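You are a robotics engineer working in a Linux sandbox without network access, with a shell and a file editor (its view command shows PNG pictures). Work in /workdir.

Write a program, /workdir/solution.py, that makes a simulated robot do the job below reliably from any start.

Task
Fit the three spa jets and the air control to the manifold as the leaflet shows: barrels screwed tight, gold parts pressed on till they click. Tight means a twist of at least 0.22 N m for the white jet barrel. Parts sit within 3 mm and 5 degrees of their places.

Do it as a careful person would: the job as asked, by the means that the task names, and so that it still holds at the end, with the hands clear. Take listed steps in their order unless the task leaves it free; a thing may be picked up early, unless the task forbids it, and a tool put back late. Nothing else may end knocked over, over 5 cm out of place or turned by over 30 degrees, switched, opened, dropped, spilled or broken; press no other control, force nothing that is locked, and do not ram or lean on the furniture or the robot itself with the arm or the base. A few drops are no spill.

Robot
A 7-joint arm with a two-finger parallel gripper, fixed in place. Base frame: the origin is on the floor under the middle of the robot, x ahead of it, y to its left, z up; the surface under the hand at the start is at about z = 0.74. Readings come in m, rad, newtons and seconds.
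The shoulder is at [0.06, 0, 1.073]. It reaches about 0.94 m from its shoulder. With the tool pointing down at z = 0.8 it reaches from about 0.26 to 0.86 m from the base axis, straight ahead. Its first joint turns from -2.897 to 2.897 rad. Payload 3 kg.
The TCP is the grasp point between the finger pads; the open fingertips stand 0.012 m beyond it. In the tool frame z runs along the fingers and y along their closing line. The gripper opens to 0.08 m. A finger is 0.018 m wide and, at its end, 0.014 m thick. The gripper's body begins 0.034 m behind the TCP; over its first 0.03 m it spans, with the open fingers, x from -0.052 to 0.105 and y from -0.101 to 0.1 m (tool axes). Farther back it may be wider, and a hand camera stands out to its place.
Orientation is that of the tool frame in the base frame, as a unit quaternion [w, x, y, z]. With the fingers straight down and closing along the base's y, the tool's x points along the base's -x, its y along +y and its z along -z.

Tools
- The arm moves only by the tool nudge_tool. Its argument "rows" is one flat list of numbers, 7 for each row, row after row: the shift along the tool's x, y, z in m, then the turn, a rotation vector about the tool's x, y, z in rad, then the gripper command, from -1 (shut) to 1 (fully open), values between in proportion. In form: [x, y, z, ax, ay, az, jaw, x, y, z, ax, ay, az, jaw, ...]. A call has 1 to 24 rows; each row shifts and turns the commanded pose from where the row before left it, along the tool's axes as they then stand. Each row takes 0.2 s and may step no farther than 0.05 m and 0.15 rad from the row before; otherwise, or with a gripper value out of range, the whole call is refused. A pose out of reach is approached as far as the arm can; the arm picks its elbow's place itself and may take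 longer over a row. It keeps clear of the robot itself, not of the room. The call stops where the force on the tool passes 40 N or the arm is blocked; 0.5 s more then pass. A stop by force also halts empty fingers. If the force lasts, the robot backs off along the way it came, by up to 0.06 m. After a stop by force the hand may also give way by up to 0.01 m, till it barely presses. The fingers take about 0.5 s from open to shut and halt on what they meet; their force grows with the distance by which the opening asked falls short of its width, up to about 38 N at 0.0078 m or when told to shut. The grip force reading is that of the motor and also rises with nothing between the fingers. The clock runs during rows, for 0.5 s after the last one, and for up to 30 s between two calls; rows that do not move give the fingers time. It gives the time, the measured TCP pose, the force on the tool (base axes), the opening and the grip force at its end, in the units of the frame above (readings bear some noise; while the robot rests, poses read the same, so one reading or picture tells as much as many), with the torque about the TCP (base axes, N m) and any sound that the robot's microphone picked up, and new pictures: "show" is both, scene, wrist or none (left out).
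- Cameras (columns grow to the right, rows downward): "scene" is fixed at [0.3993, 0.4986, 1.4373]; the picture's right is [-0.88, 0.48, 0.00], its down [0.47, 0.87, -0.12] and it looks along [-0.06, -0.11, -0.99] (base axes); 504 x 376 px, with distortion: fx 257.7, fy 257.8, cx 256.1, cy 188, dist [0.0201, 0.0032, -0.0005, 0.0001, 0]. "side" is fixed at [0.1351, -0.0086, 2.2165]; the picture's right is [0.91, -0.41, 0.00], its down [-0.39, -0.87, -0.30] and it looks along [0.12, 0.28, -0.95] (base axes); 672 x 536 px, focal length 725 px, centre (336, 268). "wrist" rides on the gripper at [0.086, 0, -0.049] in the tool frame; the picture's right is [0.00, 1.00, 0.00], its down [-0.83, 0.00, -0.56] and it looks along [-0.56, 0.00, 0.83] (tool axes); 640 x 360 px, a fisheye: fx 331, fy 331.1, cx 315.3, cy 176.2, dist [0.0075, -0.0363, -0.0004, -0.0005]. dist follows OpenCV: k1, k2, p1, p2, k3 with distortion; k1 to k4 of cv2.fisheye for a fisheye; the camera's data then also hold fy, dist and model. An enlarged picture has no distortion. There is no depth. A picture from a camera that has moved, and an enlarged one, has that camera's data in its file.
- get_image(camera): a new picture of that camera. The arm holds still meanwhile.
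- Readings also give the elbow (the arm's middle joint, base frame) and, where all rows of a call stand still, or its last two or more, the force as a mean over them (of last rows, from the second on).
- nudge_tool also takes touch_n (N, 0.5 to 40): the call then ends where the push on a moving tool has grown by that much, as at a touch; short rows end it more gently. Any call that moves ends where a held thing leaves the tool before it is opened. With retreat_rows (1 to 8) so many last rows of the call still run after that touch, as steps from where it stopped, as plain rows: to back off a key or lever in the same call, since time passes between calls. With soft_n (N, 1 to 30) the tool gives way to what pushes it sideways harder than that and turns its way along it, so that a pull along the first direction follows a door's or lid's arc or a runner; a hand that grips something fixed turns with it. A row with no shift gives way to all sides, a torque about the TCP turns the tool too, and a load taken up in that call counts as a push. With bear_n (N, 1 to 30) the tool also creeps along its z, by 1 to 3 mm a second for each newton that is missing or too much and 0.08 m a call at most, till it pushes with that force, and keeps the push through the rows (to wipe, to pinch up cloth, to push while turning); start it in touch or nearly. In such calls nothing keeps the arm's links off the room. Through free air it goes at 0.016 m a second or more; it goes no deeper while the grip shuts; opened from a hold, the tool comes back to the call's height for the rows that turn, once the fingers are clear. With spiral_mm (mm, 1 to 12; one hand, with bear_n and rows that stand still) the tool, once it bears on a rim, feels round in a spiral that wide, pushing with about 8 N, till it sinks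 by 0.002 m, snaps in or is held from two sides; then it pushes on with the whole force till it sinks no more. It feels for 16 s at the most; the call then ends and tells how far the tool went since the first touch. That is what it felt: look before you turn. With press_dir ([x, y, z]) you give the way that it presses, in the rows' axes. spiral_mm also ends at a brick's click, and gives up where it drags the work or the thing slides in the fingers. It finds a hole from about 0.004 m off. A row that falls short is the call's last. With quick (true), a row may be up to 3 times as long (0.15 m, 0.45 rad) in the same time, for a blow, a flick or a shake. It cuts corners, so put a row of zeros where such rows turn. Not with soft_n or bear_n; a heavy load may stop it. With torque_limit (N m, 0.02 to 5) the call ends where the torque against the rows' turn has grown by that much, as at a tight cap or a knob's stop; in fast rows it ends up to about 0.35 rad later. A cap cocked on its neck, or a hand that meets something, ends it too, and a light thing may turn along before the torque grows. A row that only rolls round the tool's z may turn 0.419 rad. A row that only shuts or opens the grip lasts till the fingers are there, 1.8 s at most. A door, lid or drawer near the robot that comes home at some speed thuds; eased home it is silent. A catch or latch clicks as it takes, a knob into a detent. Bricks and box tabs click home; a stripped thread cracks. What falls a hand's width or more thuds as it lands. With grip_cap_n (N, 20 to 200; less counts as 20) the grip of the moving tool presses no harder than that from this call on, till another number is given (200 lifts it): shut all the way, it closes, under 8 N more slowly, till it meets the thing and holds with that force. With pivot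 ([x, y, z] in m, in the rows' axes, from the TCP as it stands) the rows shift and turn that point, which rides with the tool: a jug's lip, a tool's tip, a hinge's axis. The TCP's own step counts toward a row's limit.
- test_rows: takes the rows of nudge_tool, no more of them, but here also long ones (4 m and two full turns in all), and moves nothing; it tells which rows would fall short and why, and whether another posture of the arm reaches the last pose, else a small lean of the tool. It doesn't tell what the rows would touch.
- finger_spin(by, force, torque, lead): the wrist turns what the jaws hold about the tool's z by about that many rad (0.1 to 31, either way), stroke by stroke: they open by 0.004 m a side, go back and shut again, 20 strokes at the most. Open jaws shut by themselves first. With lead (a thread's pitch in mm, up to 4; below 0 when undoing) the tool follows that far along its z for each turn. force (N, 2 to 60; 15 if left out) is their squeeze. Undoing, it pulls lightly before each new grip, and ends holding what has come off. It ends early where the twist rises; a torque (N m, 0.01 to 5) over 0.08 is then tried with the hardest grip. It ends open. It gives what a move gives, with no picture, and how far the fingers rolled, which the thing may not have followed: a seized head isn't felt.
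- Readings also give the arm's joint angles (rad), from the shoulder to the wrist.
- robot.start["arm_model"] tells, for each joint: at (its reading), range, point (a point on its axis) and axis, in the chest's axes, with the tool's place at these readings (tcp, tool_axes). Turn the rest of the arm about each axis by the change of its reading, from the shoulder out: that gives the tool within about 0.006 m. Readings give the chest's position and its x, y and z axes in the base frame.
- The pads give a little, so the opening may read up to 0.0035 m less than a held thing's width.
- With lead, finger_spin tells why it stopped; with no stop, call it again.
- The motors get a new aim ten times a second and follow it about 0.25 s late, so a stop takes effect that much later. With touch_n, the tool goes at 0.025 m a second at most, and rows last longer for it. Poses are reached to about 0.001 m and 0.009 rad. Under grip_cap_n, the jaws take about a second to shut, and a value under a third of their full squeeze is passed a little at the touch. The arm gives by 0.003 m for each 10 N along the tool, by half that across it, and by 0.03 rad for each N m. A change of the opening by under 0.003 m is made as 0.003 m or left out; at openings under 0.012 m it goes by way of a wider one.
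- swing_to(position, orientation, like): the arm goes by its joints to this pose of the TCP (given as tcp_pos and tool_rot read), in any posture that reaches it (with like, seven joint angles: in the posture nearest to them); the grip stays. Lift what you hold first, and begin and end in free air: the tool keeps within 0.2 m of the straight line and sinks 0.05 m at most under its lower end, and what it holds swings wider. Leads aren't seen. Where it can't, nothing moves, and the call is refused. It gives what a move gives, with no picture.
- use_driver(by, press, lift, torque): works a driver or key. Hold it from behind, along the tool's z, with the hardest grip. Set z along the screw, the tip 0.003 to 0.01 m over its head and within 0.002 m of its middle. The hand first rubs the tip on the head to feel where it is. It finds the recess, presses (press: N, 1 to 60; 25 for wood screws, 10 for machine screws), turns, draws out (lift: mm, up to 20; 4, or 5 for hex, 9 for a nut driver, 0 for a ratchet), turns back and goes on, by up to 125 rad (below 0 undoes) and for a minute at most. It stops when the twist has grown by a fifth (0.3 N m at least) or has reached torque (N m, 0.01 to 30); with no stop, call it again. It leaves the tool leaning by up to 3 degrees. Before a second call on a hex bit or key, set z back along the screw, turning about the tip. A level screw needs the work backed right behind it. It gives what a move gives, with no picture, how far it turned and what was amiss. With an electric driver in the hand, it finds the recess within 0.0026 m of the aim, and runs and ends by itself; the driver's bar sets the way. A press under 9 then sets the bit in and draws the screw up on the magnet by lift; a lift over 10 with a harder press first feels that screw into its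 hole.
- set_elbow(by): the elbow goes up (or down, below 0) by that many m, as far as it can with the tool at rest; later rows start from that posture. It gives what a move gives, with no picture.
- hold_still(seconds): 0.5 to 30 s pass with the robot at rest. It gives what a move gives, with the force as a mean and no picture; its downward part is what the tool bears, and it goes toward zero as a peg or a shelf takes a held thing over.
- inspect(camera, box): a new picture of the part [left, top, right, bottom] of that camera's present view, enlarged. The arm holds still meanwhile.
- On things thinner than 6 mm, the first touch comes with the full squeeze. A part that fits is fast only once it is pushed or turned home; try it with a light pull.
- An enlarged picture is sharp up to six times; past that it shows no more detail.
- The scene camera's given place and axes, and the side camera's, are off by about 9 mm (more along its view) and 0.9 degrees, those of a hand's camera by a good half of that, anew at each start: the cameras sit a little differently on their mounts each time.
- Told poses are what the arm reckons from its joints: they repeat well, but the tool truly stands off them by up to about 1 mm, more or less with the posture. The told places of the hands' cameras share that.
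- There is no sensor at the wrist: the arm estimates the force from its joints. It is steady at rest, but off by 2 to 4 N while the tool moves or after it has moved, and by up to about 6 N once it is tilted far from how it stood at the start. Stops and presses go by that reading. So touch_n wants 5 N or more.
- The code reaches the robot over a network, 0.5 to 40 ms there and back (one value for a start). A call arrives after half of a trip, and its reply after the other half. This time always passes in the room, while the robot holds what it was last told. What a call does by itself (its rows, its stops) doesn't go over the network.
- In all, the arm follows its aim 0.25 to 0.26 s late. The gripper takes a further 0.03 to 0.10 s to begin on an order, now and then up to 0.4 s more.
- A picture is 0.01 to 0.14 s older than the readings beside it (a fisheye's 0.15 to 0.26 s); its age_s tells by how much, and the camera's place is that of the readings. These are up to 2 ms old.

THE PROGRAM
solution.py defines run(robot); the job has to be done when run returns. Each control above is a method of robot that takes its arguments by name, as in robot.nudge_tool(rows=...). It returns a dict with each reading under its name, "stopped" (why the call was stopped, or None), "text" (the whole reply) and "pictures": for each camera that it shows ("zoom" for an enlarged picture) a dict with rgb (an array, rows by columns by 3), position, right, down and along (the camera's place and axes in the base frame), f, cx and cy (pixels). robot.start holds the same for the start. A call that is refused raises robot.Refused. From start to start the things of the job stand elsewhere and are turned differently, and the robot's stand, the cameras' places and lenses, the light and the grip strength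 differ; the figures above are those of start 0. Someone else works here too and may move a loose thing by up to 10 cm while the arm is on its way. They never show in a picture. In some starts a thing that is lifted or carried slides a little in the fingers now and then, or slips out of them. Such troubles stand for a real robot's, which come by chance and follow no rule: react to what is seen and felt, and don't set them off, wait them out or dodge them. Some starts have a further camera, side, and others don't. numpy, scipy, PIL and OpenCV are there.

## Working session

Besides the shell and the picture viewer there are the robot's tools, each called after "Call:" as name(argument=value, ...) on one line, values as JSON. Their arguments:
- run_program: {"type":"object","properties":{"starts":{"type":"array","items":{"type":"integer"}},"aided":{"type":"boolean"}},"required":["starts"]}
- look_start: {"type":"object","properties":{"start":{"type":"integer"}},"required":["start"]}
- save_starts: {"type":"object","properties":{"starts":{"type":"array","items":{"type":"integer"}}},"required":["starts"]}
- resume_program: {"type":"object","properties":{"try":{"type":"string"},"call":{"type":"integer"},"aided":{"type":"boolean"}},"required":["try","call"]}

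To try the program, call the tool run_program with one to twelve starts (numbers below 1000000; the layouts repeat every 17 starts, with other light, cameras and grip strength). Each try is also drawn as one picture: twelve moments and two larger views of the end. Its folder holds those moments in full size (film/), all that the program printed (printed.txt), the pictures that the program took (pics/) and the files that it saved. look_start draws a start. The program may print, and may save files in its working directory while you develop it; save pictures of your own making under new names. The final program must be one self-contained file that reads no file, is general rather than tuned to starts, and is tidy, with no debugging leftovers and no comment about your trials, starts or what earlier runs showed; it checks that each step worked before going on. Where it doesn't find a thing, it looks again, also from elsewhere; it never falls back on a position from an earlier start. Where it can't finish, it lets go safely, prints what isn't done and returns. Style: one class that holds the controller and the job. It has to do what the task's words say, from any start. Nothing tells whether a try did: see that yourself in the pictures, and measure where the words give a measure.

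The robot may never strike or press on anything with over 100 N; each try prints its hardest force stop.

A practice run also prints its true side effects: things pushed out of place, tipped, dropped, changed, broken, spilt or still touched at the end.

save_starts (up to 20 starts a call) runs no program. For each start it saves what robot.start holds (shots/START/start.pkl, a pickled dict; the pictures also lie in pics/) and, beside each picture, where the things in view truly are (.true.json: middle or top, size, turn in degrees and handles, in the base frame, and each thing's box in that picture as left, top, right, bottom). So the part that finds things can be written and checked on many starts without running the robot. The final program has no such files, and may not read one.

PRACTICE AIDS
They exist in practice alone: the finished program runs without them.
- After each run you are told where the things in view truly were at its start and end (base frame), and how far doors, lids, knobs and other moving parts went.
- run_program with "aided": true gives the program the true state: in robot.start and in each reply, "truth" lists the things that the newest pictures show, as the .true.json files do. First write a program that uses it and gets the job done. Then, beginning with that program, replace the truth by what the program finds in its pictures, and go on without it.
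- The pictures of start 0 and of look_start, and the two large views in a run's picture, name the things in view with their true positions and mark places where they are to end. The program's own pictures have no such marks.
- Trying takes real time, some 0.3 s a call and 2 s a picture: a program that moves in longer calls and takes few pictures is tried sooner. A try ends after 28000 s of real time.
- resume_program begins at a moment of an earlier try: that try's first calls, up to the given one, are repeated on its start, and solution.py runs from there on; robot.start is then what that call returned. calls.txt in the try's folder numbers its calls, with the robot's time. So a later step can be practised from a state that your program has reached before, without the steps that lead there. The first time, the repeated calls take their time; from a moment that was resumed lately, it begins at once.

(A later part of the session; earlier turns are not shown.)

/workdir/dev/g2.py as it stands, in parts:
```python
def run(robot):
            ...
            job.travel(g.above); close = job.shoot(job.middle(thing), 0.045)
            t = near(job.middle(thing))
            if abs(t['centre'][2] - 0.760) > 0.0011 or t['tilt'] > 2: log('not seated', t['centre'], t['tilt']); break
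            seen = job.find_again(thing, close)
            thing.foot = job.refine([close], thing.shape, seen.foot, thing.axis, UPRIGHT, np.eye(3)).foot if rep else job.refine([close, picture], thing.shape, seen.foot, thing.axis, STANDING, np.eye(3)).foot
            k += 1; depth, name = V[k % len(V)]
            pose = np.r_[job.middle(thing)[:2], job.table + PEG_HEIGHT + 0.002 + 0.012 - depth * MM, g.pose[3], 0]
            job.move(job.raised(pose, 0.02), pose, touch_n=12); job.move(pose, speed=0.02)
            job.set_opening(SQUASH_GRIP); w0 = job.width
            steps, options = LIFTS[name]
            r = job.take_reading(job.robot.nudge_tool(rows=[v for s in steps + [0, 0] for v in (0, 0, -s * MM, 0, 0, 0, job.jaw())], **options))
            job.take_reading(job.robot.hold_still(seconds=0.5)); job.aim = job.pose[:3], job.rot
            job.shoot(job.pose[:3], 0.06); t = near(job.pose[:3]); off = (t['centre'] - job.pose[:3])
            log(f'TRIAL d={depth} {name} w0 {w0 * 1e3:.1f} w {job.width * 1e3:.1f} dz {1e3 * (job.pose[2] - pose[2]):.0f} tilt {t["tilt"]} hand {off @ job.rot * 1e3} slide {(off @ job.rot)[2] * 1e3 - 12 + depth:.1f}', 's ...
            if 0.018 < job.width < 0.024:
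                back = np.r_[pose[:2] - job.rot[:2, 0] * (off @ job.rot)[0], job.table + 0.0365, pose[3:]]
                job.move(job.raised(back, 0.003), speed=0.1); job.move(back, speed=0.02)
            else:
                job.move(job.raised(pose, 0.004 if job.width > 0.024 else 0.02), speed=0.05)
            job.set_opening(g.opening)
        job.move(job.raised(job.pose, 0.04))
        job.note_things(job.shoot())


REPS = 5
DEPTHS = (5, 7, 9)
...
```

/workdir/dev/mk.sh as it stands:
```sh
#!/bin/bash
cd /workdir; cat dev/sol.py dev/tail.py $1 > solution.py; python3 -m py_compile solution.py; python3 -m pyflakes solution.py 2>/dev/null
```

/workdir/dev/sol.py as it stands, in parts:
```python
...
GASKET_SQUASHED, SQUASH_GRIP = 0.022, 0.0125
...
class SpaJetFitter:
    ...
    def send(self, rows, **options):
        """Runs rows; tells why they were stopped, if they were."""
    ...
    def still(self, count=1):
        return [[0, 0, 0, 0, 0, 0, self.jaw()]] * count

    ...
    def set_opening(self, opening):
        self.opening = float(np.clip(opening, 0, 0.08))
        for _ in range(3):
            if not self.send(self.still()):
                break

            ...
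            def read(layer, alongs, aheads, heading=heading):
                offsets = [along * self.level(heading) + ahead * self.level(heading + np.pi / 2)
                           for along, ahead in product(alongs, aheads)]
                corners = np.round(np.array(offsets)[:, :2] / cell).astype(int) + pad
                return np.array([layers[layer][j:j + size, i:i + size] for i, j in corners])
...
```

Call:
run_program(starts=[0,2,4,6,7,11], aided=true)

```text
start 0: the program ran to its end; ended at 164 s after 114 calls; force stops 0; side effects: none; picture: runs/050_start0/film.png
truly, at the start (base frame, m): black gasket middle [0.207, 0.348, 0.76], turned -15.0 degrees; blue nozzle middle [0.062, 0.459, 0.754], turned -35.0 degrees; silver ball spout middle [0.665, 0.045, 0.756], turned -129.0 degrees; black gasket middle [0.228, 0.425, 0.76], turned -15.0 degrees; blue nozzle middle [0.431, 0.459, 0.754], turned -23.0 degrees; silver ball spout middle [0.631, -0.072, 0.756], turned -118.0 degrees; black gasket middle [0.248, 0.503, 0.76], turned -15.0 degrees; blue nozzle middle [0.305, 0.612, 0.754], turned 34.0 degrees; silver ball spout middle [0.547, 0.434, 0.756], turned -144.0 degrees; red air spool middle [0.773, 0.301, 0.76], turned 47.0 degrees; white jet barrel middle [0.097, 0.676, 0.763], turned -88.0 degrees; gold face ring middle [0.354, 0.234, 0.752], turned 128.0 degrees; white jet barrel middle [0.003, 0.575, 0.763], turned -66.0 degrees; gold face ring middle [0.467, 0.166, 0.752], turned -51.0 degrees; white jet barrel middle [0.152, 0.759, 0.763], turned -80.0 degrees; gold face ring middle [0.783, 0.158, 0.752], turned 145.0 degrees
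truly, at the end (base frame, m): black gasket middle [0.206, 0.346, 0.762], turned -16.0 degrees; blue nozzle middle [0.062, 0.459, 0.754], turned -35.0 degrees; silver ball spout middle [0.665, 0.045, 0.756], turned -129.0 degrees; black gasket middle [0.23, 0.425, 0.76], turned -29.0 degrees; blue nozzle middle [0.431, 0.459, 0.754], turned -23.0 degrees; silver ball spout middle [0.631, -0.072, 0.756], turned -118.0 degrees; black gasket middle [0.253, 0.502, 0.762], turned -28.0 degrees; blue nozzle middle [0.305, 0.612, 0.754], turned 34.0 degrees; silver ball spout middle [0.547, 0.434, 0.756], turned -144.0 degrees; red air spool middle [0.773, 0.301, 0.76], turned 47.0 degrees; white jet barrel middle [0.097, 0.676, 0.763], turned -88.0 degrees; gold face ring middle [0.354, 0.234, 0.752], turned 128.0 degrees; white jet barrel middle [0.003, 0.575, 0.763], turned -66.0 degrees; gold face ring middle [0.467, 0.166, 0.752], turned -51.0 degrees; white jet barrel middle [0.152, 0.759, 0.763], turned -80.0 degrees; gold face ring middle [0.783, 0.158, 0.752], turned 145.0 degrees

start 2: the program ran to its end; ended at 220 s after 157 calls; force stops 0; side effects: none; picture: runs/050_start2/film.png
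truly, at the start (base frame, m): black gasket middle [0.218, 0.488, 0.76], turned -46.0 degrees; blue nozzle middle [0.272, 0.4, 0.754], turned 146.0 degrees; silver ball spout middle [0.668, 0.0, 0.756], turned -32.0 degrees; black gasket middle [0.275, 0.544, 0.76], turned -46.0 degrees; blue nozzle middle [0.388, 0.502, 0.754], turned -66.0 degrees; silver ball spout middle [0.621, 0.285, 0.756], turned -159.0 degrees; black gasket middle [0.332, 0.6, 0.76], turned -46.0 degrees; blue nozzle middle [0.127, 0.368, 0.754], turned 70.0 degrees; silver ball spout middle [0.426, 0.454, 0.756], turned -127.0 degrees; red air spool middle [0.702, 0.29, 0.76], turned 14.0 degrees; white jet barrel middle [0.294, 0.734, 0.763], turned 74.0 degrees; gold face ring middle [0.506, 0.065, 0.752], turned 56.0 degrees; white jet barrel middle [0.306, 0.248, 0.763], turned -92.0 degrees; gold face ring middle [0.749, 0.07, 0.752], turned -16.0 degrees; white jet barrel middle [0.094, 0.553, 0.763], turned 67.0 degrees; gold face ring middle [0.48, 0.392, 0.752], turned -153.0 degrees
truly, at the end (base frame, m): black gasket middle [0.218, 0.498, 0.761], turned -32.0 degrees; blue nozzle middle [0.272, 0.4, 0.754], turned 146.0 degrees; silver ball spout middle [0.668, 0.0, 0.756], turned -32.0 degrees; black gasket middle [0.276, 0.547, 0.76], turned -51.0 degrees; blue nozzle middle [0.388, 0.502, 0.754], turned -66.0 degrees; silver ball spout middle [0.621, 0.285, 0.756], turned -159.0 degrees; black gasket middle [0.33, 0.599, 0.761], turned -45.0 degrees; blue nozzle middle [0.127, 0.368, 0.754], turned 70.0 degrees; silver ball spout middle [0.426, 0.454, 0.756], turned -127.0 degrees; red air spool middle [0.702, 0.29, 0.76], turned 14.0 degrees; white jet barrel middle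 [0.294, 0.734, 0.763], turned 74.0 degrees; gold face ring middle [0.506, 0.065, 0.752], turned 56.0 degrees; white jet barrel middle [0.306, 0.248, 0.763], turned -92.0 degrees; gold face ring middle [0.749, 0.07, 0.752], turned -16.0 degrees; white jet barrel middle [0.094, 0.553, 0.763], turned 67.0 degrees; gold face ring middle [0.48, 0.392, 0.752], turned -153.0 degrees

start 4: the program ran to its end; ended at 228 s after 166 calls; force stops 0; side effects: none; picture: runs/050_start4/film.png
truly, at the start (base frame, m): black gasket middle [0.149, 0.538, 0.76], turned -42.0 degrees; blue nozzle middle [0.37, 0.588, 0.754], turned 64.0 degrees; silver ball spout middle [0.521, 0.127, 0.756], turned -97.0 degrees; black gasket middle [0.203, 0.598, 0.76], turned -42.0 degrees; blue nozzle middle [-0.109, 0.615, 0.754], turned 30.0 degrees; silver ball spout middle [0.606, 0.242, 0.756], turned 76.0 degrees; black gasket middle [0.257, 0.657, 0.76], turned -42.0 degrees; blue nozzle middle [0.108, 0.809, 0.754], turned -163.0 degrees; silver ball spout middle [0.741, 0.229, 0.756], turned 26.0 degrees; red air spool middle [0.536, 0.278, 0.76], turned -4.0 degrees; white jet barrel middle [-0.047, 0.653, 0.763], turned -25.0 degrees; gold face ring middle [0.414, 0.465, 0.752], turned 105.0 degrees; white jet barrel middle [0.077, 0.747, 0.763], turned -30.0 degrees; gold face ring middle [0.393, 0.247, 0.752], turned -90.0 degrees; white jet barrel middle [0.024, 0.572, 0.763], turned 179.0 degrees; gold face ring middle [0.656, 0.33, 0.752], turned -88.0 degrees
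truly, at the end (base frame, m): black gasket middle [0.154, 0.536, 0.76], turned -33.0 degrees; blue nozzle middle [0.37, 0.588, 0.754], turned 64.0 degrees; silver ball spout middle [0.521, 0.127, 0.756], turned -97.0 degrees; black gasket middle [0.206, 0.597, 0.76], turned -47.0 degrees; blue nozzle middle [-0.109, 0.615, 0.754], turned 30.0 degrees; silver ball spout middle [0.606, 0.242, 0.756], turned 76.0 degrees; black gasket middle [0.258, 0.655, 0.762], turned -41.0 degrees; blue nozzle middle [0.108, 0.809, 0.754], turned -163.0 degrees; silver ball spout middle [0.741, 0.229, 0.756], turned 26.0 degrees; red air spool middle [0.536, 0.278, 0.76], turned -4.0 degrees; white jet barrel middle [-0.047, 0.653, 0.763], turned -25.0 degrees; gold face ring middle [0.414, 0.465, 0.752], turned 105.0 degrees; white jet barrel middle [0.077, 0.747, 0.763], turned -30.0 degrees; gold face ring middle [0.393, 0.247, 0.752], turned -90.0 degrees; white jet barrel middle [0.024, 0.572, 0.763], turned 179.0 degrees; gold face ring middle [0.656, 0.33, 0.752], turned -88.0 degrees

start 6: the program ran to its end; ended at 215 s after 155 calls; force stops 0; side effects: none; picture: runs/050_start6/film.png
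truly, at the start (base frame, m): black gasket middle [0.513, 0.266, 0.76], turned -79.0 degrees; blue nozzle middle [0.771, 0.46, 0.754], turned 20.0 degrees; silver ball spout middle [0.496, -0.465, 0.756], turned -25.0 degrees; black gasket middle [0.592, 0.282, 0.76], turned -79.0 degrees; blue nozzle middle [0.67, 0.6, 0.754], turned -171.0 degrees; silver ball spout middle [0.809, -0.442, 0.756], turned -52.0 degrees; black gasket middle [0.67, 0.297, 0.76], turned -79.0 degrees; blue nozzle middle [0.499, 0.382, 0.754], turned -139.0 degrees; silver ball spout middle [0.744, -0.174, 0.756], turned -100.0 degrees; red air spool middle [0.696, -0.353, 0.76], turned 98.0 degrees; white jet barrel middle [0.719, 0.391, 0.763], turned -17.0 degrees; gold face ring middle [0.526, -0.041, 0.752], turned 56.0 degrees; white jet barrel middle [0.533, 0.474, 0.763], turned 36.0 degrees; gold face ring middle [0.619, -0.218, 0.752], turned 98.0 degrees; white jet barrel middle [0.879, 0.293, 0.763], turned -32.0 degrees; gold face ring middle [0.509, -0.341, 0.752], turned -115.0 degrees
truly, at the end (base frame, m): black gasket middle [0.517, 0.269, 0.762], turned -68.0 degrees; blue nozzle middle [0.771, 0.46, 0.754], turned 20.0 degrees; silver ball spout middle [0.496, -0.465, 0.756], turned -25.0 degrees; black gasket middle [0.594, 0.29, 0.761], turned -82.0 degrees; blue nozzle middle [0.67, 0.6, 0.754], turned -171.0 degrees; silver ball spout middle [0.809, -0.442, 0.756], turned -52.0 degrees; black gasket middle [0.679, 0.296, 0.761], turned -44.0 degrees; blue nozzle middle [0.499, 0.382, 0.754], turned -139.0 degrees; silver ball spout middle [0.744, -0.174, 0.756], turned -100.0 degrees; red air spool middle [0.696, -0.353, 0.76], turned 98.0 degrees;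 white jet barrel middle [0.719, 0.391, 0.763], turned -17.0 degrees; gold face ring middle [0.526, -0.041, 0.752], turned 56.0 degrees; white jet barrel middle [0.533, 0.474, 0.763], turned 36.0 degrees; gold face ring middle [0.619, -0.218, 0.752], turned 98.0 degrees; white jet barrel middle [0.879, 0.293, 0.763], turned -32.0 degrees; gold face ring middle [0.509, -0.341, 0.752], turned -115.0 degrees

start 7: the program ran to its end; ended at 265 s after 196 calls; force stops 0; side effects: none; picture: runs/050_start7/film.png
truly, at the start (base frame, m): black gasket middle [0.575, -0.127, 0.76], turned -132.0 degrees; blue nozzle middle [0.36, -0.135, 0.754], turned 26.0 degrees; silver ball spout middle [0.259, -0.361, 0.756], turned -19.0 degrees; black gasket middle [0.635, -0.181, 0.76], turned -132.0 degrees; blue nozzle middle [0.505, -0.069, 0.754], turned -51.0 degrees; silver ball spout middle [0.451, -0.366, 0.756], turned -70.0 degrees; black gasket middle [0.694, -0.234, 0.76], turned -132.0 degrees; blue nozzle middle [0.538, -0.319, 0.754], turned 121.0 degrees; silver ball spout middle [0.35, -0.447, 0.756], turned 88.0 degrees; red air spool middle [0.079, -0.555, 0.76], turned -169.0 degrees; white jet barrel middle [0.411, -0.181, 0.763], turned 72.0 degrees; gold face ring middle [0.048, -0.486, 0.752], turned -146.0 degrees; white jet barrel middle [0.665, -0.039, 0.763], turned 10.0 degrees; gold face ring middle [0.176, -0.327, 0.752], turned 135.0 degrees; white jet barrel middle [0.849, -0.152, 0.763], turned 100.0 degrees; gold face ring middle [0.146, -0.698, 0.752], turned -162.0 degrees
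truly, at the end (base frame, m): black gasket middle [0.577, -0.13, 0.76], turned -120.0 degrees; blue nozzle middle [0.36, -0.135, 0.754], turned 26.0 degrees; silver ball spout middle [0.259, -0.361, 0.756], turned -19.0 degrees; black gasket middle [0.638, -0.181, 0.76], turned -126.0 degrees; blue nozzle middle [0.505, -0.069, 0.754], turned -51.0 degrees; silver ball spout middle [0.451, -0.366, 0.756], turned -70.0 degrees; black gasket middle [0.698, -0.235, 0.76], turned -122.0 degrees; blue nozzle middle [0.538, -0.319, 0.754], turned 121.0 degrees; silver ball spout middle [0.35, -0.447, 0.756], turned 88.0 degrees; red air spool middle [0.079, -0.555, 0.76], turned -169.0 degrees; white jet barrel middle [0.411, -0.181, 0.763], turned 72.0 degrees; gold face ring middle [0.048, -0.486, 0.752], turned -146.0 degrees; white jet barrel middle [0.665, -0.039, 0.763], turned 10.0 degrees; gold face ring middle [0.176, -0.327, 0.752], turned 135.0 degrees; white jet barrel middle [0.849, -0.152, 0.763], turned 100.0 degrees; gold face ring middle [0.146, -0.698, 0.752], turned -162.0 degrees

start 11: the program ran to its end; ended at 244 s after 186 calls; force stops 0; side effects: none; picture: runs/050_start11/film.png
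truly, at the start (base frame, m): black gasket middle [0.474, 0.391, 0.76], turned -91.0 degrees; blue nozzle middle [0.449, 0.214, 0.754], turned -150.0 degrees; silver ball spout middle [0.692, -0.02, 0.756], turned 76.0 degrees; black gasket middle [0.554, 0.389, 0.76], turned -91.0 degrees; blue nozzle middle [0.728, 0.3, 0.754], turned -131.0 degrees; silver ball spout middle [0.606, -0.233, 0.756], turned -100.0 degrees; black gasket middle [0.634, 0.387, 0.76], turned -91.0 degrees; blue nozzle middle [0.586, 0.47, 0.754], turned -112.0 degrees; silver ball spout middle [0.516, -0.023, 0.756], turned -161.0 degrees; red air spool middle [0.576, -0.428, 0.76], turned 108.0 degrees; white jet barrel middle [0.806, 0.324, 0.763], turned 121.0 degrees; gold face ring middle [0.493, -0.238, 0.752], turned 10.0 degrees; white jet barrel middle [0.532, 0.621, 0.763], turned -149.0 degrees; gold face ring middle [0.434, 0.133, 0.752], turned -16.0 degrees; white jet barrel middle [0.469, 0.473, 0.763], turned 134.0 degrees; gold face ring middle [0.704, 0.086, 0.752], turned -166.0 degrees
truly, at the end (base frame, m): black gasket middle [0.477, 0.4, 0.76], turned -105.0 degrees; blue nozzle middle [0.449, 0.214, 0.754], turned -150.0 degrees; silver ball spout middle [0.692, -0.02, 0.756], turned 76.0 degrees; black gasket middle [0.555, 0.395, 0.76], turned -102.0 degrees; blue nozzle middle [0.728, 0.3, 0.754], turned -131.0 degrees; silver ball spout middle [0.606, -0.233, 0.756], turned -100.0 degrees; black gasket middle [0.641, 0.391, 0.761], turned -92.0 degrees; blue nozzle middle [0.586, 0.47, 0.754], turned -112.0 degrees; silver ball spout middle [0.516, -0.023, 0.756], turned -161.0 degrees; red air spool middle [0.576, -0.428, 0.76], turned 108.0 degrees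; white jet barrel middle [0.806, 0.324, 0.763], turned 121.0 degrees; gold face ring middle [0.493, -0.238, 0.752], turned 10.0 degrees; white jet barrel middle [0.532, 0.621, 0.763], turned -149.0 degrees; gold face ring middle [0.434, 0.133, 0.752], turned -16.0 degrees; white jet barrel middle [0.469, 0.473, 0.763], turned 134.0 degrees; gold face ring middle [0.704, 0.086, 0.752], turned -166.0 degrees
```

```bash
cd /workdir; grep -h "TRIAL" runs/050_start*/log.txt | sort | cut -c7-130; grep -c "not seated" runs/050_start*/log.txt
```

```text
d=5 quick w0 43.6 w 20.5 dz 90 tilt 2 hand [-0.1  0.6  8.1] slide 1.1  [0.76, 0.761] #171
d=5 quick w0 43.7 w 20.0 dz 90 tilt 2 hand [-0.3 -0.5 10. ] slide 3.0  [0.76, 0.76] #76
d=5 quick w0 44.0 w 20.0 dz 89 tilt 1 hand [-1.1  0.3 12.3] slide 5.3  [0.76, 0.76] #180
d=5 quick w0 44.1 w 20.3 dz 90 tilt 1 hand [-0.9  0.3 11.1] slide 4.1  [0.76, 0.76] #75
d=5 quick w0 44.7 w 20.9 dz 90 tilt 3 hand [-0.3  0.8  9.9] slide 2.9  [0.76, 0.76] #64
d=5 quick w0 45.0 w 13.0 dz 89 tilt 16 hand [-1.7 -3.6 94.2] slide 87.2 stopped [0.76, 0.76] #65
d=5 quick w0 45.1 w 12.2 dz 90 tilt 30 hand [-2.3 -7.4 96.2] slide 89.2 stopped [0.76, 0.76] #66
d=5 row w0 43.5 w 20.3 dz 44 tilt 2 hand [-1.   0.3  8.1] slide 1.1  [0.76, 0.76] #65
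d=5 row w0 43.7 w 20.0 dz 45 tilt 2 hand [ 0.1  0.1 11.9] slide 4.9  [0.76, 0.76] #169
d=5 row w0 44.1 w 11.9 dz 45 tilt 0 hand [-1.3  0.9 52.5] slide 45.5 stopped [0.76, 0.76] #65
d=5 row w0 44.7 w 20.5 dz 44 tilt 5 hand [-0.1  0.4  7.7] slide 0.7  [0.76, 0.761] #160
d=5 row w0 44.9 w 21.2 dz 45 tilt 5 hand [ 0.1 -0.2  8.3] slide 1.3  [0.76, 0.76] #55
d=5 row w0 44.9 w 27.7 dz 43 tilt 3 hand [-1.4  1.   8.1] slide 1.1  [0.793, 0.794] #54
d=5 row w0 45.0 w 21.1 dz 44 tilt 3 hand [-0.4  0.2  8.4] slide 1.4  [0.76, 0.76] #54
d=5 slow w0 43.7 w 20.3 dz 36 tilt 2 hand [-0.7  0.5  9.6] slide 2.6  [0.76, 0.76] #159
d=5 slow w0 44.6 w 27.5 dz 36 tilt 2 hand [-0.   0.3  7.9] slide 0.9  [0.788, 0.788] #55
d=5 slow w0 44.8 w 12.3 dz 36 tilt 0 hand [-2.5 -0.1 43.6] slide 36.6 stopped [0.76, 0.76] #55
d=5 slow w0 44.8 w 20.3 dz 36 tilt 1 hand [-1.2  0.4 12.8] slide 5.8  [0.76, 0.76] #158
d=5 slow w0 44.9 w 21.2 dz 36 tilt 2 hand [0.2 0.5 8.9] slide 1.9  [0.76, 0.76] #44
d=5 slow w0 44.9 w 27.7 dz 36 tilt 0 hand [-1.   0.8  9. ] slide 2.0  [0.787, 0.787] #44
d=5 slow w0 44.9 w 27.7 dz 36 tilt 0 hand [-1.2  0.7  9.3] slide 2.3  [0.788, 0.788] #150
d=5 slow w0 45.0 w 12.7 dz 23 tilt 29 hand [ 3.3 -7.7 29.3] slide 22.3 stopped [0.762, 0.761] #149
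d=5 slow w0 45.0 w 27.9 dz 36 tilt 1 hand [-0.8  0.5  9.1] slide 2.1  [0.786, 0.785] #44
d=5 slow w0 45.1 w 12.4 dz 36 tilt 22 hand [-0.3  5.  42.2] slide 35.2 stopped [0.761, 0.76] #151
d=5 slow w0 45.1 w 27.8 dz 36 tilt 0 hand [ 2.  -0.1  6.9] slide -0.1  [0.79, 0.789] #108
d=7 quick w0 43.7 w 12.6 dz 90 tilt 7 hand [-1.9  1.5 93.1] slide 88.1 stopped [0.76, 0.76] #111
d=7 quick w0 43.7 w 20.9 dz 90 tilt 2 hand [0.5 0.3 7.9] slide 2.9  [0.761, 0.76] #103
d=7 quick w0 44.7 w 20.9 dz 90 tilt 1 hand [-0.1  0.9  9.1] slide 4.1  [0.76, 0.761] #103
d=7 quick w0 44.8 w 20.8 dz 90 tilt 3 hand [-0.  -0.1  7.1] slide 2.1  [0.76, 0.76] #112
d=7 quick w0 44.9 w 20.7 dz 90 tilt 3 hand [-0.4 -0.9  6.4] slide 1.4  [0.76, 0.76] #55
d=7 quick w0 45.0 w 21.1 dz 89 tilt 4 hand [-0.1 -0.   6.4] slide 1.4  [0.762, 0.76] #103
d=7 row w0 43.7 w 20.6 dz 44 tilt 1 hand [-1.6 -0.3 12. ] slide 7.0  [0.76, 0.76] #100
d=7 row w0 43.7 w 20.9 dz 45 tilt 3 hand [0.6 0.3 7. ] slide 2.0  [0.761, 0.76] #92
d=7 row w0 44.7 w 27.7 dz 45 tilt 1 hand [-0.4  0.6  8.2] slide 3.2  [0.796, 0.797] #92
d=7 row w0 44.8 w 20.8 dz 44 tilt 2 hand [ 0.2 -0.1  6.5] slide 1.5  [0.76, 0.76] #101
d=7 row w0 44.9 w 21.2 dz 45 tilt 1 hand [-0.4 -0.6  5.9] slide 0.9  [0.76, 0.76] #44
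d=7 row w0 45.0 w 20.8 dz 45 tilt 3 hand [-0.3  0.3 11.9] slide 6.9 stopped [0.762, 0.76] #92
d=7 slow w0 43.5 w 20.5 dz 36 tilt 2 hand [-1.   0.2  8.9] slide 3.9  [0.76, 0.76] #191
d=7 slow w0 43.6 w 27.7 dz 36 tilt 0 hand [-0.6  1.   7.7] slide 2.7  [0.788, 0.789] #182
d=7 slow w0 44.2 w 27.8 dz 36 tilt 0 hand [-2.5  0.3  6.8] slide 1.8  [0.789, 0.788] #82
d=7 slow w0 44.4 w 27.6 dz 36 tilt 0 hand [-0.1  0.1  7.4] slide 2.4  [0.789, 0.787] #90
d=7 slow w0 44.7 w 20.9 dz 36 tilt 1 hand [-0.4  1.   8.9] slide 3.9  [0.76, 0.761] #81
d=7 slow w0 44.8 w 27.5 dz 36 tilt 1 hand [-0.1  0.1  6.8] slide 1.8  [0.788, 0.789] #91
d=7 slow w0 44.9 w 20.9 dz 23 tilt 2 hand [-0.5 -0.5  9.3] slide 4.3 stopped [0.76, 0.76] #33
d=7 slow w0 45.0 w 20.8 dz 36 tilt 0 hand [ 0.6  0.5 10.2] slide 5.2  [0.762, 0.76] #81
d=9 quick w0 43.7 w 21.0 dz 90 tilt 1 hand [-1.5  1.   5.2] slide 2.2  [0.76, 0.76] #148
d=9 quick w0 44.6 w 27.5 dz 90 tilt 1 hand [0.  0.2 7.7] slide 4.7  [0.834, 0.836] #44
d=9 quick w0 44.8 w 20.5 dz 90 tilt 4 hand [ 0.3 -0.3  7.2] slide 4.2  [0.76, 0.76] #147
d=9 quick w0 44.8 w 21.0 dz 90 tilt 0 hand [-1.6  0.1  6.4] slide 3.4  [0.76, 0.76] #44
d=9 quick w0 44.9 w 20.7 dz 90 tilt 0 hand [-1.  -0.2  5.3] slide 2.3  [0.762, 0.76] #91
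d=9 quick w0 44.9 w 20.9 dz 90 tilt 2 hand [-0.6  0.4  6. ] slide 3.0  [0.76, 0.76] #33
d=9 quick w0 44.9 w 20.9 dz 90 tilt 2 hand [-0.9  0.5  5.9] slide 2.9  [0.76, 0.761] #139
d=9 quick w0 44.9 w 21.2 dz 90 tilt 0 hand [-0.1 -0.3 11. ] slide 8.0 stopped [0.76, 0.76] #33
d=9 quick w0 44.9 w 21.4 dz 90 tilt 4 hand [0.5 0.1 5.7] slide 2.7  [0.761, 0.76] #140
d=9 quick w0 45.0 w 21.1 dz 90 tilt 0 hand [-0.6  0.8  6.2] slide 3.2  [0.762, 0.761] #138
d=9 quick w0 45.0 w 21.1 dz 90 tilt 1 hand [-0.2  0.7 10.1] slide 7.1  [0.76, 0.76] #33
d=9 row w0 43.4 w 20.6 dz 44 tilt 2 hand [-1.3  0.3  5. ] slide 2.0  [0.76, 0.76] #137
d=9 row w0 43.7 w 20.9 dz 45 tilt 2 hand [0.1 0.4 5.8] slide 2.8  [0.761, 0.76] #125
d=9 row w0 44.4 w 20.7 dz 45 tilt 1 hand [0.9 0.7 5.1] slide 2.1  [0.76, 0.761] #124
d=9 row w0 44.8 w 21.0 dz 45 tilt 3 hand [-1.   0.1  9.8] slide 6.8  [0.76, 0.76] #33
d=9 row w0 44.8 w 27.8 dz 45 tilt 0 hand [-0.1 -0.5  8. ] slide 5.0  [0.791, 0.793] #33
d=9 row w0 44.8 w 27.8 dz 45 tilt 0 hand [-0.9 -0.2  5.9] slide 2.9  [0.795, 0.797] #133
d=9 row w0 44.9 w 20.7 dz 45 tilt 2 hand [ 0.1 -0.6  9.2] slide 6.2  [0.76, 0.76] #76
d=9 row w0 45.0 w 27.6 dz 45 tilt 0 hand [-5.3  0.5  7.8] slide 4.8  [0.795, 0.794] #124
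d=9 slow w0 43.7 w 27.8 dz 36 tilt 0 hand [0.8 0.2 6.7] slide 3.7  [0.787, 0.786] #114
d=9 slow w0 43.7 w 34.7 dz 36 tilt 11 hand [-1.   0.7  2.5] slide -0.5  [0.769, 0.78] #127
d=9 slow w0 44.4 w 34.8 dz 36 tilt 5 hand [-0.4  0.5  1.3] slide -1.7  [0.79, 0.793] #114
d=9 slow w0 44.6 w 34.7 dz 36 tilt 0 hand [0.6 0.3 3.2] slide 0.2  [0.792, 0.79] #114
d=9 slow w0 44.8 w 34.6 dz 36 tilt 0 hand [-0.4  0.6  2.8] slide -0.2  [0.79, 0.791] #123
d=9 slow w0 44.9 w 34.7 dz 36 tilt 1 hand [-0.4 -0.7  1.5] slide -1.5  [0.791, 0.791] #66
runs/050_start0/log.txt:2
runs/050_start11/log.txt:1
runs/050_start2/log.txt:2
runs/050_start4/log.txt:2
runs/050_start6/log.txt:2
runs/050_start7/log.txt:0
```

```bash
cd /workdir; python3 - <<'EOF'
s=open('dev/g2.py').read()
s=s[:s.index('REPS = 5')]+'''REPS = 8
DEPTHS = (8, 10)
LIFTS = {'q150': ([150], dict(quick=True)), 'press110': ([-4, 114], dict(quick=True)), 'cap': ([100], dict(quick=True))}
'''
s=s.replace("job.set_opening(SQUASH_GRIP); w0 = job.width","""job.opening = SQUASH_GRIP
            if name == 'cap': job.send(job.still(), grip_cap_n=24)
            job.set_opening(SQUASH_GRIP); w0 = job.width""")
s=s.replace("            job.set_opening(g.opening)\n","            job.opening = g.opening; job.send(job.still(), grip_cap_n=200)\n")
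s=s.replace("""f'#{job.robot.n}')""","""f'#{job.robot.n} gf {job.robot.last["gripper_force"]}')""")
open('dev/g2.py','w').write(s)
EOF
dev/mk.sh dev/g2.py
```

```text
(no output)
```

Call:
run_program(starts=[1,3,5,10,13,16], aided=true)

```text
start 1: the program crashed; ended at 70 s after 33 calls; force stops 0; side effects: jet gasket0 is still touched; picture: runs/051_start1/film.png
truly, at the start (base frame, m): black gasket middle [0.2, 0.467, 0.76], turned -53.0 degrees; blue nozzle middle [0.084, 0.524, 0.754], turned 55.0 degrees; silver ball spout middle [0.773, 0.064, 0.756], turned 147.0 degrees; black gasket middle [0.264, 0.515, 0.76], turned -53.0 degrees; blue nozzle middle [0.375, 0.273, 0.754], turned -33.0 degrees; silver ball spout middle [0.691, 0.05, 0.756], turned 85.0 degrees; black gasket middle [0.327, 0.563, 0.76], turned -53.0 degrees; blue nozzle middle [0.15, 0.654, 0.754], turned 88.0 degrees; silver ball spout middle [0.696, 0.254, 0.756], turned -73.0 degrees; red air spool middle [0.736, -0.109, 0.76], turned 164.0 degrees; white jet barrel middle [0.317, 0.35, 0.763], turned -107.0 degrees; gold face ring middle [0.562, 0.07, 0.752], turned 161.0 degrees; white jet barrel middle [0.477, 0.471, 0.763], turned -7.0 degrees; gold face ring middle [0.326, 0.224, 0.752], turned 155.0 degrees; white jet barrel middle [0.027, 0.637, 0.763], turned -173.0 degrees; gold face ring middle [0.608, 0.358, 0.752], turned 142.0 degrees
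truly, at the end (base frame, m): black gasket middle [0.2, 0.467, 0.907], turned -52.0 degrees; blue nozzle middle [0.084, 0.524, 0.754], turned 55.0 degrees; silver ball spout middle [0.773, 0.064, 0.756], turned 147.0 degrees; black gasket middle [0.263, 0.515, 0.76], turned -53.0 degrees; blue nozzle middle [0.375, 0.273, 0.754], turned -33.0 degrees; silver ball spout middle [0.691, 0.05, 0.756], turned 85.0 degrees; black gasket middle [0.327, 0.563, 0.76], turned -53.0 degrees; blue nozzle middle [0.15, 0.654, 0.754], turned 88.0 degrees; silver ball spout middle [0.696, 0.254, 0.756], turned -73.0 degrees; red air spool middle [0.736, -0.109, 0.76], turned 164.0 degrees; white jet barrel middle [0.317, 0.35, 0.763], turned -107.0 degrees; gold face ring middle [0.562, 0.07, 0.752], turned 161.0 degrees; white jet barrel middle [0.477, 0.471, 0.763], turned -7.0 degrees; gold face ring middle [0.326, 0.224, 0.752], turned 155.0 degrees; white jet barrel middle [0.027, 0.637, 0.763], turned -173.0 degrees; gold face ring middle [0.608, 0.358, 0.752], turned 142.0 degrees
Traceback (most recent call last):
  File "solution.py", line 1913, in run
    log(f'TRIAL d={depth} {name} w0 {w0 * 1e3:.1f} w {job.width * 1e3:.1f} dz {1e3 * (job.pose[2] - pose[2]):.0f} tilt {t["tilt"]} hand {off @ job.rot * 1e3} slide {(off @ job.rot)[2] * 1e3 - 12 + depth:.1f}', 'stopped' * bool(r['stopped']), [x['centre'][2] for x in gs() if x is not t], f'#{job.robot.n} gf {job.robot.last["gripper_force"]}')
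                                                                                                                                                                                                                                                                                                                     ~~~~~~~~~~~~~~^^^^^^^^^^^^^^^^^
KeyError: 'gripper_force'

start 3: the program crashed; ended at 69 s after 32 calls; force stops 0; side effects: jet gasket0 is still touched; picture: runs/051_start3/film.png
truly, at the start (base frame, m): black gasket middle [0.156, 0.683, 0.76], turned -77.0 degrees; blue nozzle middle [0.137, 0.803, 0.754], turned -143.0 degrees; silver ball spout middle [0.547, 0.113, 0.756], turned -139.0 degrees; black gasket middle [0.234, 0.702, 0.76], turned -77.0 degrees; blue nozzle middle [0.298, 0.52, 0.754], turned -1.0 degrees; silver ball spout middle [0.461, 0.221, 0.756], turned 134.0 degrees; black gasket middle [0.312, 0.72, 0.76], turned -77.0 degrees; blue nozzle middle [0.388, 0.434, 0.754], turned -125.0 degrees; silver ball spout middle [0.358, 0.393, 0.756], turned 122.0 degrees; red air spool middle [0.555, 0.283, 0.76], turned -117.0 degrees; white jet barrel middle [0.038, 0.753, 0.763], turned 163.0 degrees; gold face ring middle [0.727, 0.164, 0.752], turned -166.0 degrees; white jet barrel middle [0.07, 0.592, 0.763], turned -87.0 degrees; gold face ring middle [0.57, 0.513, 0.752], turned 173.0 degrees; white jet barrel middle [0.392, 0.656, 0.763], turned -40.0 degrees; gold face ring middle [0.737, 0.43, 0.752], turned -4.0 degrees
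truly, at the end (base frame, m): black gasket middle [0.156, 0.683, 0.906], turned -77.0 degrees; blue nozzle middle [0.137, 0.803, 0.754], turned -143.0 degrees; silver ball spout middle [0.547, 0.113, 0.756], turned -139.0 degrees; black gasket middle [0.234, 0.702, 0.76], turned -77.0 degrees; blue nozzle middle [0.298, 0.52, 0.754], turned -1.0 degrees; silver ball spout middle [0.461, 0.221, 0.756], turned 134.0 degrees; black gasket middle [0.312, 0.72, 0.76], turned -77.0 degrees; blue nozzle middle [0.388, 0.434, 0.754], turned -125.0 degrees; silver ball spout middle [0.358, 0.393, 0.756], turned 122.0 degrees; red air spool middle [0.555, 0.283, 0.76], turned -117.0 degrees; white jet barrel middle [0.038, 0.753, 0.763], turned 163.0 degrees; gold face ring middle [0.727, 0.164, 0.752], turned -166.0 degrees; white jet barrel middle [0.07, 0.592, 0.763], turned -87.0 degrees; gold face ring middle [0.57, 0.513, 0.752], turned 173.0 degrees; white jet barrel middle [0.392, 0.656, 0.763], turned -40.0 degrees; gold face ring middle [0.737, 0.43, 0.752], turned -4.0 degrees
Traceback (most recent call last):
  File "solution.py", line 1913, in run
    log(f'TRIAL d={depth} {name} w0 {w0 * 1e3:.1f} w {job.width * 1e3:.1f} dz {1e3 * (job.pose[2] - pose[2]):.0f} tilt {t["tilt"]} hand {off @ job.rot * 1e3} slide {(off @ job.rot)[2] * 1e3 - 12 + depth:.1f}', 'stopped' * bool(r['stopped']), [x['centre'][2] for x in gs() if x is not t], f'#{job.robot.n} gf {job.robot.last["gripper_force"]}')
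                                                                                                                                                                                                                                                                                                                     ~~~~~~~~~~~~~~^^^^^^^^^^^^^^^^^
KeyError: 'gripper_force'

start 5: the program crashed; ended at 70 s after 34 calls; force stops 0; side effects: none; picture: runs/051_start5/film.png
truly, at the start (base frame, m): black gasket middle [0.192, 0.47, 0.76], turned -45.0 degrees; blue nozzle middle [0.362, 0.333, 0.754], turned -37.0 degrees; silver ball spout middle [0.638, -0.026, 0.756], turned 114.0 degrees; black gasket middle [0.248, 0.527, 0.76], turned -45.0 degrees; blue nozzle middle [0.125, 0.539, 0.754], turned -34.0 degrees; silver ball spout middle [0.324, 0.295, 0.756], turned -83.0 degrees; black gasket middle [0.305, 0.583, 0.76], turned -45.0 degrees; blue nozzle middle [0.417, 0.56, 0.754], turned -113.0 degrees; silver ball spout middle [0.569, 0.059, 0.756], turned -42.0 degrees; red air spool middle [0.658, 0.268, 0.76], turned 131.0 degrees; white jet barrel middle [0.029, 0.602, 0.763], turned -140.0 degrees; gold face ring middle [0.77, 0.148, 0.752], turned 117.0 degrees; white jet barrel middle [0.238, 0.844, 0.763], turned -142.0 degrees; gold face ring middle [0.599, 0.167, 0.752], turned 118.0 degrees; white jet barrel middle [0.225, 0.632, 0.763], turned 54.0 degrees; gold face ring middle [0.694, 0.034, 0.752], turned 164.0 degrees
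truly, at the end (base frame, m): black gasket middle [0.193, 0.47, 0.762], turned -45.0 degrees; blue nozzle middle [0.362, 0.333, 0.754], turned -37.0 degrees; silver ball spout middle [0.638, -0.026, 0.756], turned 114.0 degrees; black gasket middle [0.248, 0.527, 0.76], turned -45.0 degrees; blue nozzle middle [0.125, 0.539, 0.754], turned -34.0 degrees; silver ball spout middle [0.324, 0.295, 0.756], turned -83.0 degrees; black gasket middle [0.305, 0.583, 0.76], turned -45.0 degrees; blue nozzle middle [0.417, 0.56, 0.754], turned -113.0 degrees; silver ball spout middle [0.569, 0.059, 0.756], turned -42.0 degrees; red air spool middle [0.658, 0.268, 0.76], turned 131.0 degrees; white jet barrel middle [0.029, 0.602, 0.763], turned -140.0 degrees; gold face ring middle [0.77, 0.148, 0.752], turned 117.0 degrees; white jet barrel middle [0.238, 0.844, 0.763], turned -142.0 degrees; gold face ring middle [0.599, 0.167, 0.752], turned 118.0 degrees; white jet barrel middle [0.225, 0.632, 0.763], turned 54.0 degrees; gold face ring middle [0.694, 0.034, 0.752], turned 164.0 degrees
Traceback (most recent call last):
  File "solution.py", line 1913, in run
    log(f'TRIAL d={depth} {name} w0 {w0 * 1e3:.1f} w {job.width * 1e3:.1f} dz {1e3 * (job.pose[2] - pose[2]):.0f} tilt {t["tilt"]} hand {off @ job.rot * 1e3} slide {(off @ job.rot)[2] * 1e3 - 12 + depth:.1f}', 'stopped' * bool(r['stopped']), [x['centre'][2] for x in gs() if x is not t], f'#{job.robot.n} gf {job.robot.last["gripper_force"]}')
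                                                                                                                                                                                                                                                                                                                     ~~~~~~~~~~~~~~^^^^^^^^^^^^^^^^^
KeyError: 'gripper_force'

start 10: the program crashed; ended at 67 s after 33 calls; force stops 0; side effects: jet gasket2 is still touched; picture: runs/051_start10/film.png
truly, at the start (base frame, m): black gasket middle [0.46, -0.041, 0.76], turned -131.0 degrees; blue nozzle middle [0.544, 0.038, 0.754], turned -44.0 degrees; silver ball spout middle [0.3, -0.213, 0.756], turned -35.0 degrees; black gasket middle [0.52, -0.093, 0.76], turned -131.0 degrees; blue nozzle middle [0.535, 0.099, 0.754], turned 178.0 degrees; silver ball spout middle [0.096, -0.38, 0.756], turned 57.0 degrees; black gasket middle [0.58, -0.146, 0.76], turned -131.0 degrees; blue nozzle middle [0.688, -0.085, 0.754], turned 93.0 degrees; silver ball spout middle [-0.031, -0.633, 0.756], turned 171.0 degrees; red air spool middle [0.189, -0.614, 0.76], turned 161.0 degrees; white jet barrel middle [0.792, -0.001, 0.763], turned -7.0 degrees; gold face ring middle [0.188, -0.452, 0.752], turned -6.0 degrees; white jet barrel middle [0.397, -0.158, 0.763], turned 98.0 degrees; gold face ring middle [0.326, -0.628, 0.752], turned -128.0 degrees; white jet barrel middle [0.639, 0.072, 0.763], turned 75.0 degrees; gold face ring middle [0.088, -0.698, 0.752], turned -12.0 degrees
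truly, at the end (base frame, m): black gasket middle [0.459, -0.041, 0.76], turned -131.0 degrees; blue nozzle middle [0.544, 0.038, 0.754], turned -44.0 degrees; silver ball spout middle [0.3, -0.213, 0.756], turned -35.0 degrees; black gasket middle [0.52, -0.093, 0.76], turned -131.0 degrees; blue nozzle middle [0.535, 0.099, 0.754], turned 178.0 degrees; silver ball spout middle [0.096, -0.38, 0.756], turned 57.0 degrees; black gasket middle [0.58, -0.146, 0.908], turned -123.0 degrees; blue nozzle middle [0.688, -0.085, 0.754], turned 93.0 degrees; silver ball spout middle [-0.031, -0.633, 0.756], turned 171.0 degrees; red air spool middle [0.189, -0.614, 0.76], turned 161.0 degrees; white jet barrel middle [0.792, -0.001, 0.763], turned -7.0 degrees; gold face ring middle [0.188, -0.452, 0.752], turned -6.0 degrees; white jet barrel middle [0.397, -0.158, 0.763], turned 98.0 degrees; gold face ring middle [0.326, -0.628, 0.752], turned -128.0 degrees; white jet barrel middle [0.639, 0.072, 0.763], turned 75.0 degrees; gold face ring middle [0.088, -0.698, 0.752], turned -12.0 degrees
Traceback (most recent call last):
  File "solution.py", line 1913, in run
    log(f'TRIAL d={depth} {name} w0 {w0 * 1e3:.1f} w {job.width * 1e3:.1f} dz {1e3 * (job.pose[2] - pose[2]):.0f} tilt {t["tilt"]} hand {off @ job.rot * 1e3} slide {(off @ job.rot)[2] * 1e3 - 12 + depth:.1f}', 'stopped' * bool(r['stopped']), [x['centre'][2] for x in gs() if x is not t], f'#{job.robot.n} gf {job.robot.last["gripper_force"]}')
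                                                                                                                                                                                                                                                                                                                     ~~~~~~~~~~~~~~^^^^^^^^^^^^^^^^^
KeyError: 'gripper_force'

start 13: the program crashed; ended at 71 s after 33 calls; force stops 0; side effects: none; picture: runs/051_start13/film.png
truly, at the start (base frame, m): black gasket middle [0.313, 0.488, 0.76], turned -40.0 degrees; blue nozzle middle [0.363, 0.213, 0.754], turned 20.0 degrees; silver ball spout middle [0.697, 0.263, 0.756], turned 101.0 degrees; black gasket middle [0.364, 0.549, 0.76], turned -40.0 degrees; blue nozzle middle [0.326, 0.282, 0.754], turned 156.0 degrees; silver ball spout middle [0.695, 0.336, 0.756], turned -80.0 degrees; black gasket middle [0.416, 0.61, 0.76], turned -40.0 degrees; blue nozzle middle [0.197, 0.534, 0.754], turned 139.0 degrees; silver ball spout middle [0.774, 0.065, 0.756], turned 160.0 degrees; red air spool middle [0.491, 0.13, 0.76], turned 37.0 degrees; white jet barrel middle [0.222, 0.627, 0.763], turned 161.0 degrees; gold face ring middle [0.814, 0.361, 0.752], turned -97.0 degrees; white jet barrel middle [0.152, 0.694, 0.763], turned -116.0 degrees; gold face ring middle [0.604, 0.035, 0.752], turned -169.0 degrees; white jet barrel middle [0.258, 0.354, 0.763], turned 137.0 degrees; gold face ring middle [0.828, 0.113, 0.752], turned -17.0 degrees
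truly, at the end (base frame, m): black gasket middle [0.309, 0.487, 0.762], turned -52.0 degrees; blue nozzle middle [0.363, 0.213, 0.754], turned 20.0 degrees; silver ball spout middle [0.697, 0.263, 0.756], turned 101.0 degrees; black gasket middle [0.364, 0.548, 0.76], turned -40.0 degrees; blue nozzle middle [0.326, 0.282, 0.754], turned 156.0 degrees; silver ball spout middle [0.695, 0.336, 0.756], turned -80.0 degrees; black gasket middle [0.416, 0.609, 0.76], turned -40.0 degrees; blue nozzle middle [0.197, 0.534, 0.754], turned 139.0 degrees; silver ball spout middle [0.774, 0.065, 0.756], turned 160.0 degrees; red air spool middle [0.491, 0.13, 0.76], turned 37.0 degrees; white jet barrel middle [0.222, 0.627, 0.763], turned 161.0 degrees; gold face ring middle [0.814, 0.361, 0.752], turned -97.0 degrees; white jet barrel middle [0.152, 0.694, 0.763], turned -116.0 degrees; gold face ring middle [0.604, 0.035, 0.752], turned -169.0 degrees; white jet barrel middle [0.258, 0.354, 0.763], turned 137.0 degrees; gold face ring middle [0.828, 0.113, 0.752], turned -17.0 degrees
Traceback (most recent call last):
  File "solution.py", line 1913, in run
    log(f'TRIAL d={depth} {name} w0 {w0 * 1e3:.1f} w {job.width * 1e3:.1f} dz {1e3 * (job.pose[2] - pose[2]):.0f} tilt {t["tilt"]} hand {off @ job.rot * 1e3} slide {(off @ job.rot)[2] * 1e3 - 12 + depth:.1f}', 'stopped' * bool(r['stopped']), [x['centre'][2] for x in gs() if x is not t], f'#{job.robot.n} gf {job.robot.last["gripper_force"]}')
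                                                                                                                                                                                                                                                                                                                     ~~~~~~~~~~~~~~^^^^^^^^^^^^^^^^^
KeyError: 'gripper_force'

start 16: the program crashed; ended at 71 s after 34 calls; force stops 0; side effects: none; picture: runs/051_start16/film.png
truly, at the start (base frame, m): black gasket middle [0.106, 0.525, 0.76], turned -32.0 degrees; blue nozzle middle [0.063, 0.686, 0.754], turned -21.0 degrees; silver ball spout middle [0.307, 0.361, 0.756], turned 68.0 degrees; black gasket middle [0.148, 0.592, 0.76], turned -32.0 degrees; blue nozzle middle [0.148, 0.398, 0.754], turned -60.0 degrees; silver ball spout middle [0.353, 0.217, 0.756], turned -130.0 degrees; black gasket middle [0.191, 0.66, 0.76], turned -32.0 degrees; blue nozzle middle [-0.099, 0.679, 0.754], turned 48.0 degrees; silver ball spout middle [0.442, 0.188, 0.756], turned 82.0 degrees; red air spool middle [0.328, 0.268, 0.76], turned 94.0 degrees; white jet barrel middle [0.011, 0.62, 0.763], turned 154.0 degrees; gold face ring middle [0.577, 0.291, 0.752], turned 163.0 degrees; white jet barrel middle [0.184, 0.463, 0.763], turned 28.0 degrees; gold face ring middle [0.652, 0.162, 0.752], turned -75.0 degrees; white jet barrel middle [0.097, 0.795, 0.763], turned 98.0 degrees; gold face ring middle [0.627, 0.019, 0.752], turned -109.0 degrees
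truly, at the end (base frame, m): black gasket middle [0.077, 0.557, 0.748], turned -142.0 degrees; blue nozzle middle [0.063, 0.686, 0.754], turned -21.0 degrees; silver ball spout middle [0.307, 0.361, 0.756], turned 68.0 degrees; black gasket middle [0.148, 0.592, 0.76], turned -32.0 degrees; blue nozzle middle [0.148, 0.398, 0.754], turned -60.0 degrees; silver ball spout middle [0.353, 0.217, 0.756], turned -130.0 degrees; black gasket middle [0.191, 0.66, 0.76], turned -32.0 degrees; blue nozzle middle [-0.099, 0.679, 0.754], turned 48.0 degrees; silver ball spout middle [0.442, 0.188, 0.756], turned 82.0 degrees; red air spool middle [0.328, 0.268, 0.76], turned 94.0 degrees; white jet barrel middle [0.011, 0.62, 0.763], turned 154.0 degrees; gold face ring middle [0.577, 0.291, 0.752], turned 163.0 degrees; white jet barrel middle [0.184, 0.463, 0.763], turned 28.0 degrees; gold face ring middle [0.652, 0.162, 0.752], turned -75.0 degrees; white jet barrel middle [0.097, 0.795, 0.763], turned 98.0 degrees; gold face ring middle [0.627, 0.019, 0.752], turned -109.0 degrees
Traceback (most recent call last):
  File "solution.py", line 1913, in run
    log(f'TRIAL d={depth} {name} w0 {w0 * 1e3:.1f} w {job.width * 1e3:.1f} dz {1e3 * (job.pose[2] - pose[2]):.0f} tilt {t["tilt"]} hand {off @ job.rot * 1e3} slide {(off @ job.rot)[2] * 1e3 - 12 + depth:.1f}', 'stopped' * bool(r['stopped']), [x['centre'][2] for x in gs() if x is not t], f'#{job.robot.n} gf {job.robot.last["gripper_force"]}')
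                                                                                                                                                                                                                                                                                                                     ~~~~~~~~~~~~~~^^^^^^^^^^^^^^^^^
KeyError: 'gripper_force'
```

```bash
cd /workdir; grep -h "TRIAL" runs/051_start*/log.txt | sort | sed 's/hand \[[^]]*\]//' | cut -c7-130; grep -c "not seated" runs/051_start*/log.txt
```

```text
runs/051_start1/log.txt:0
runs/051_start10/log.txt:0
runs/051_start13/log.txt:0
runs/051_start16/log.txt:0
runs/051_start3/log.txt:0
runs/051_start5/log.txt:0
```

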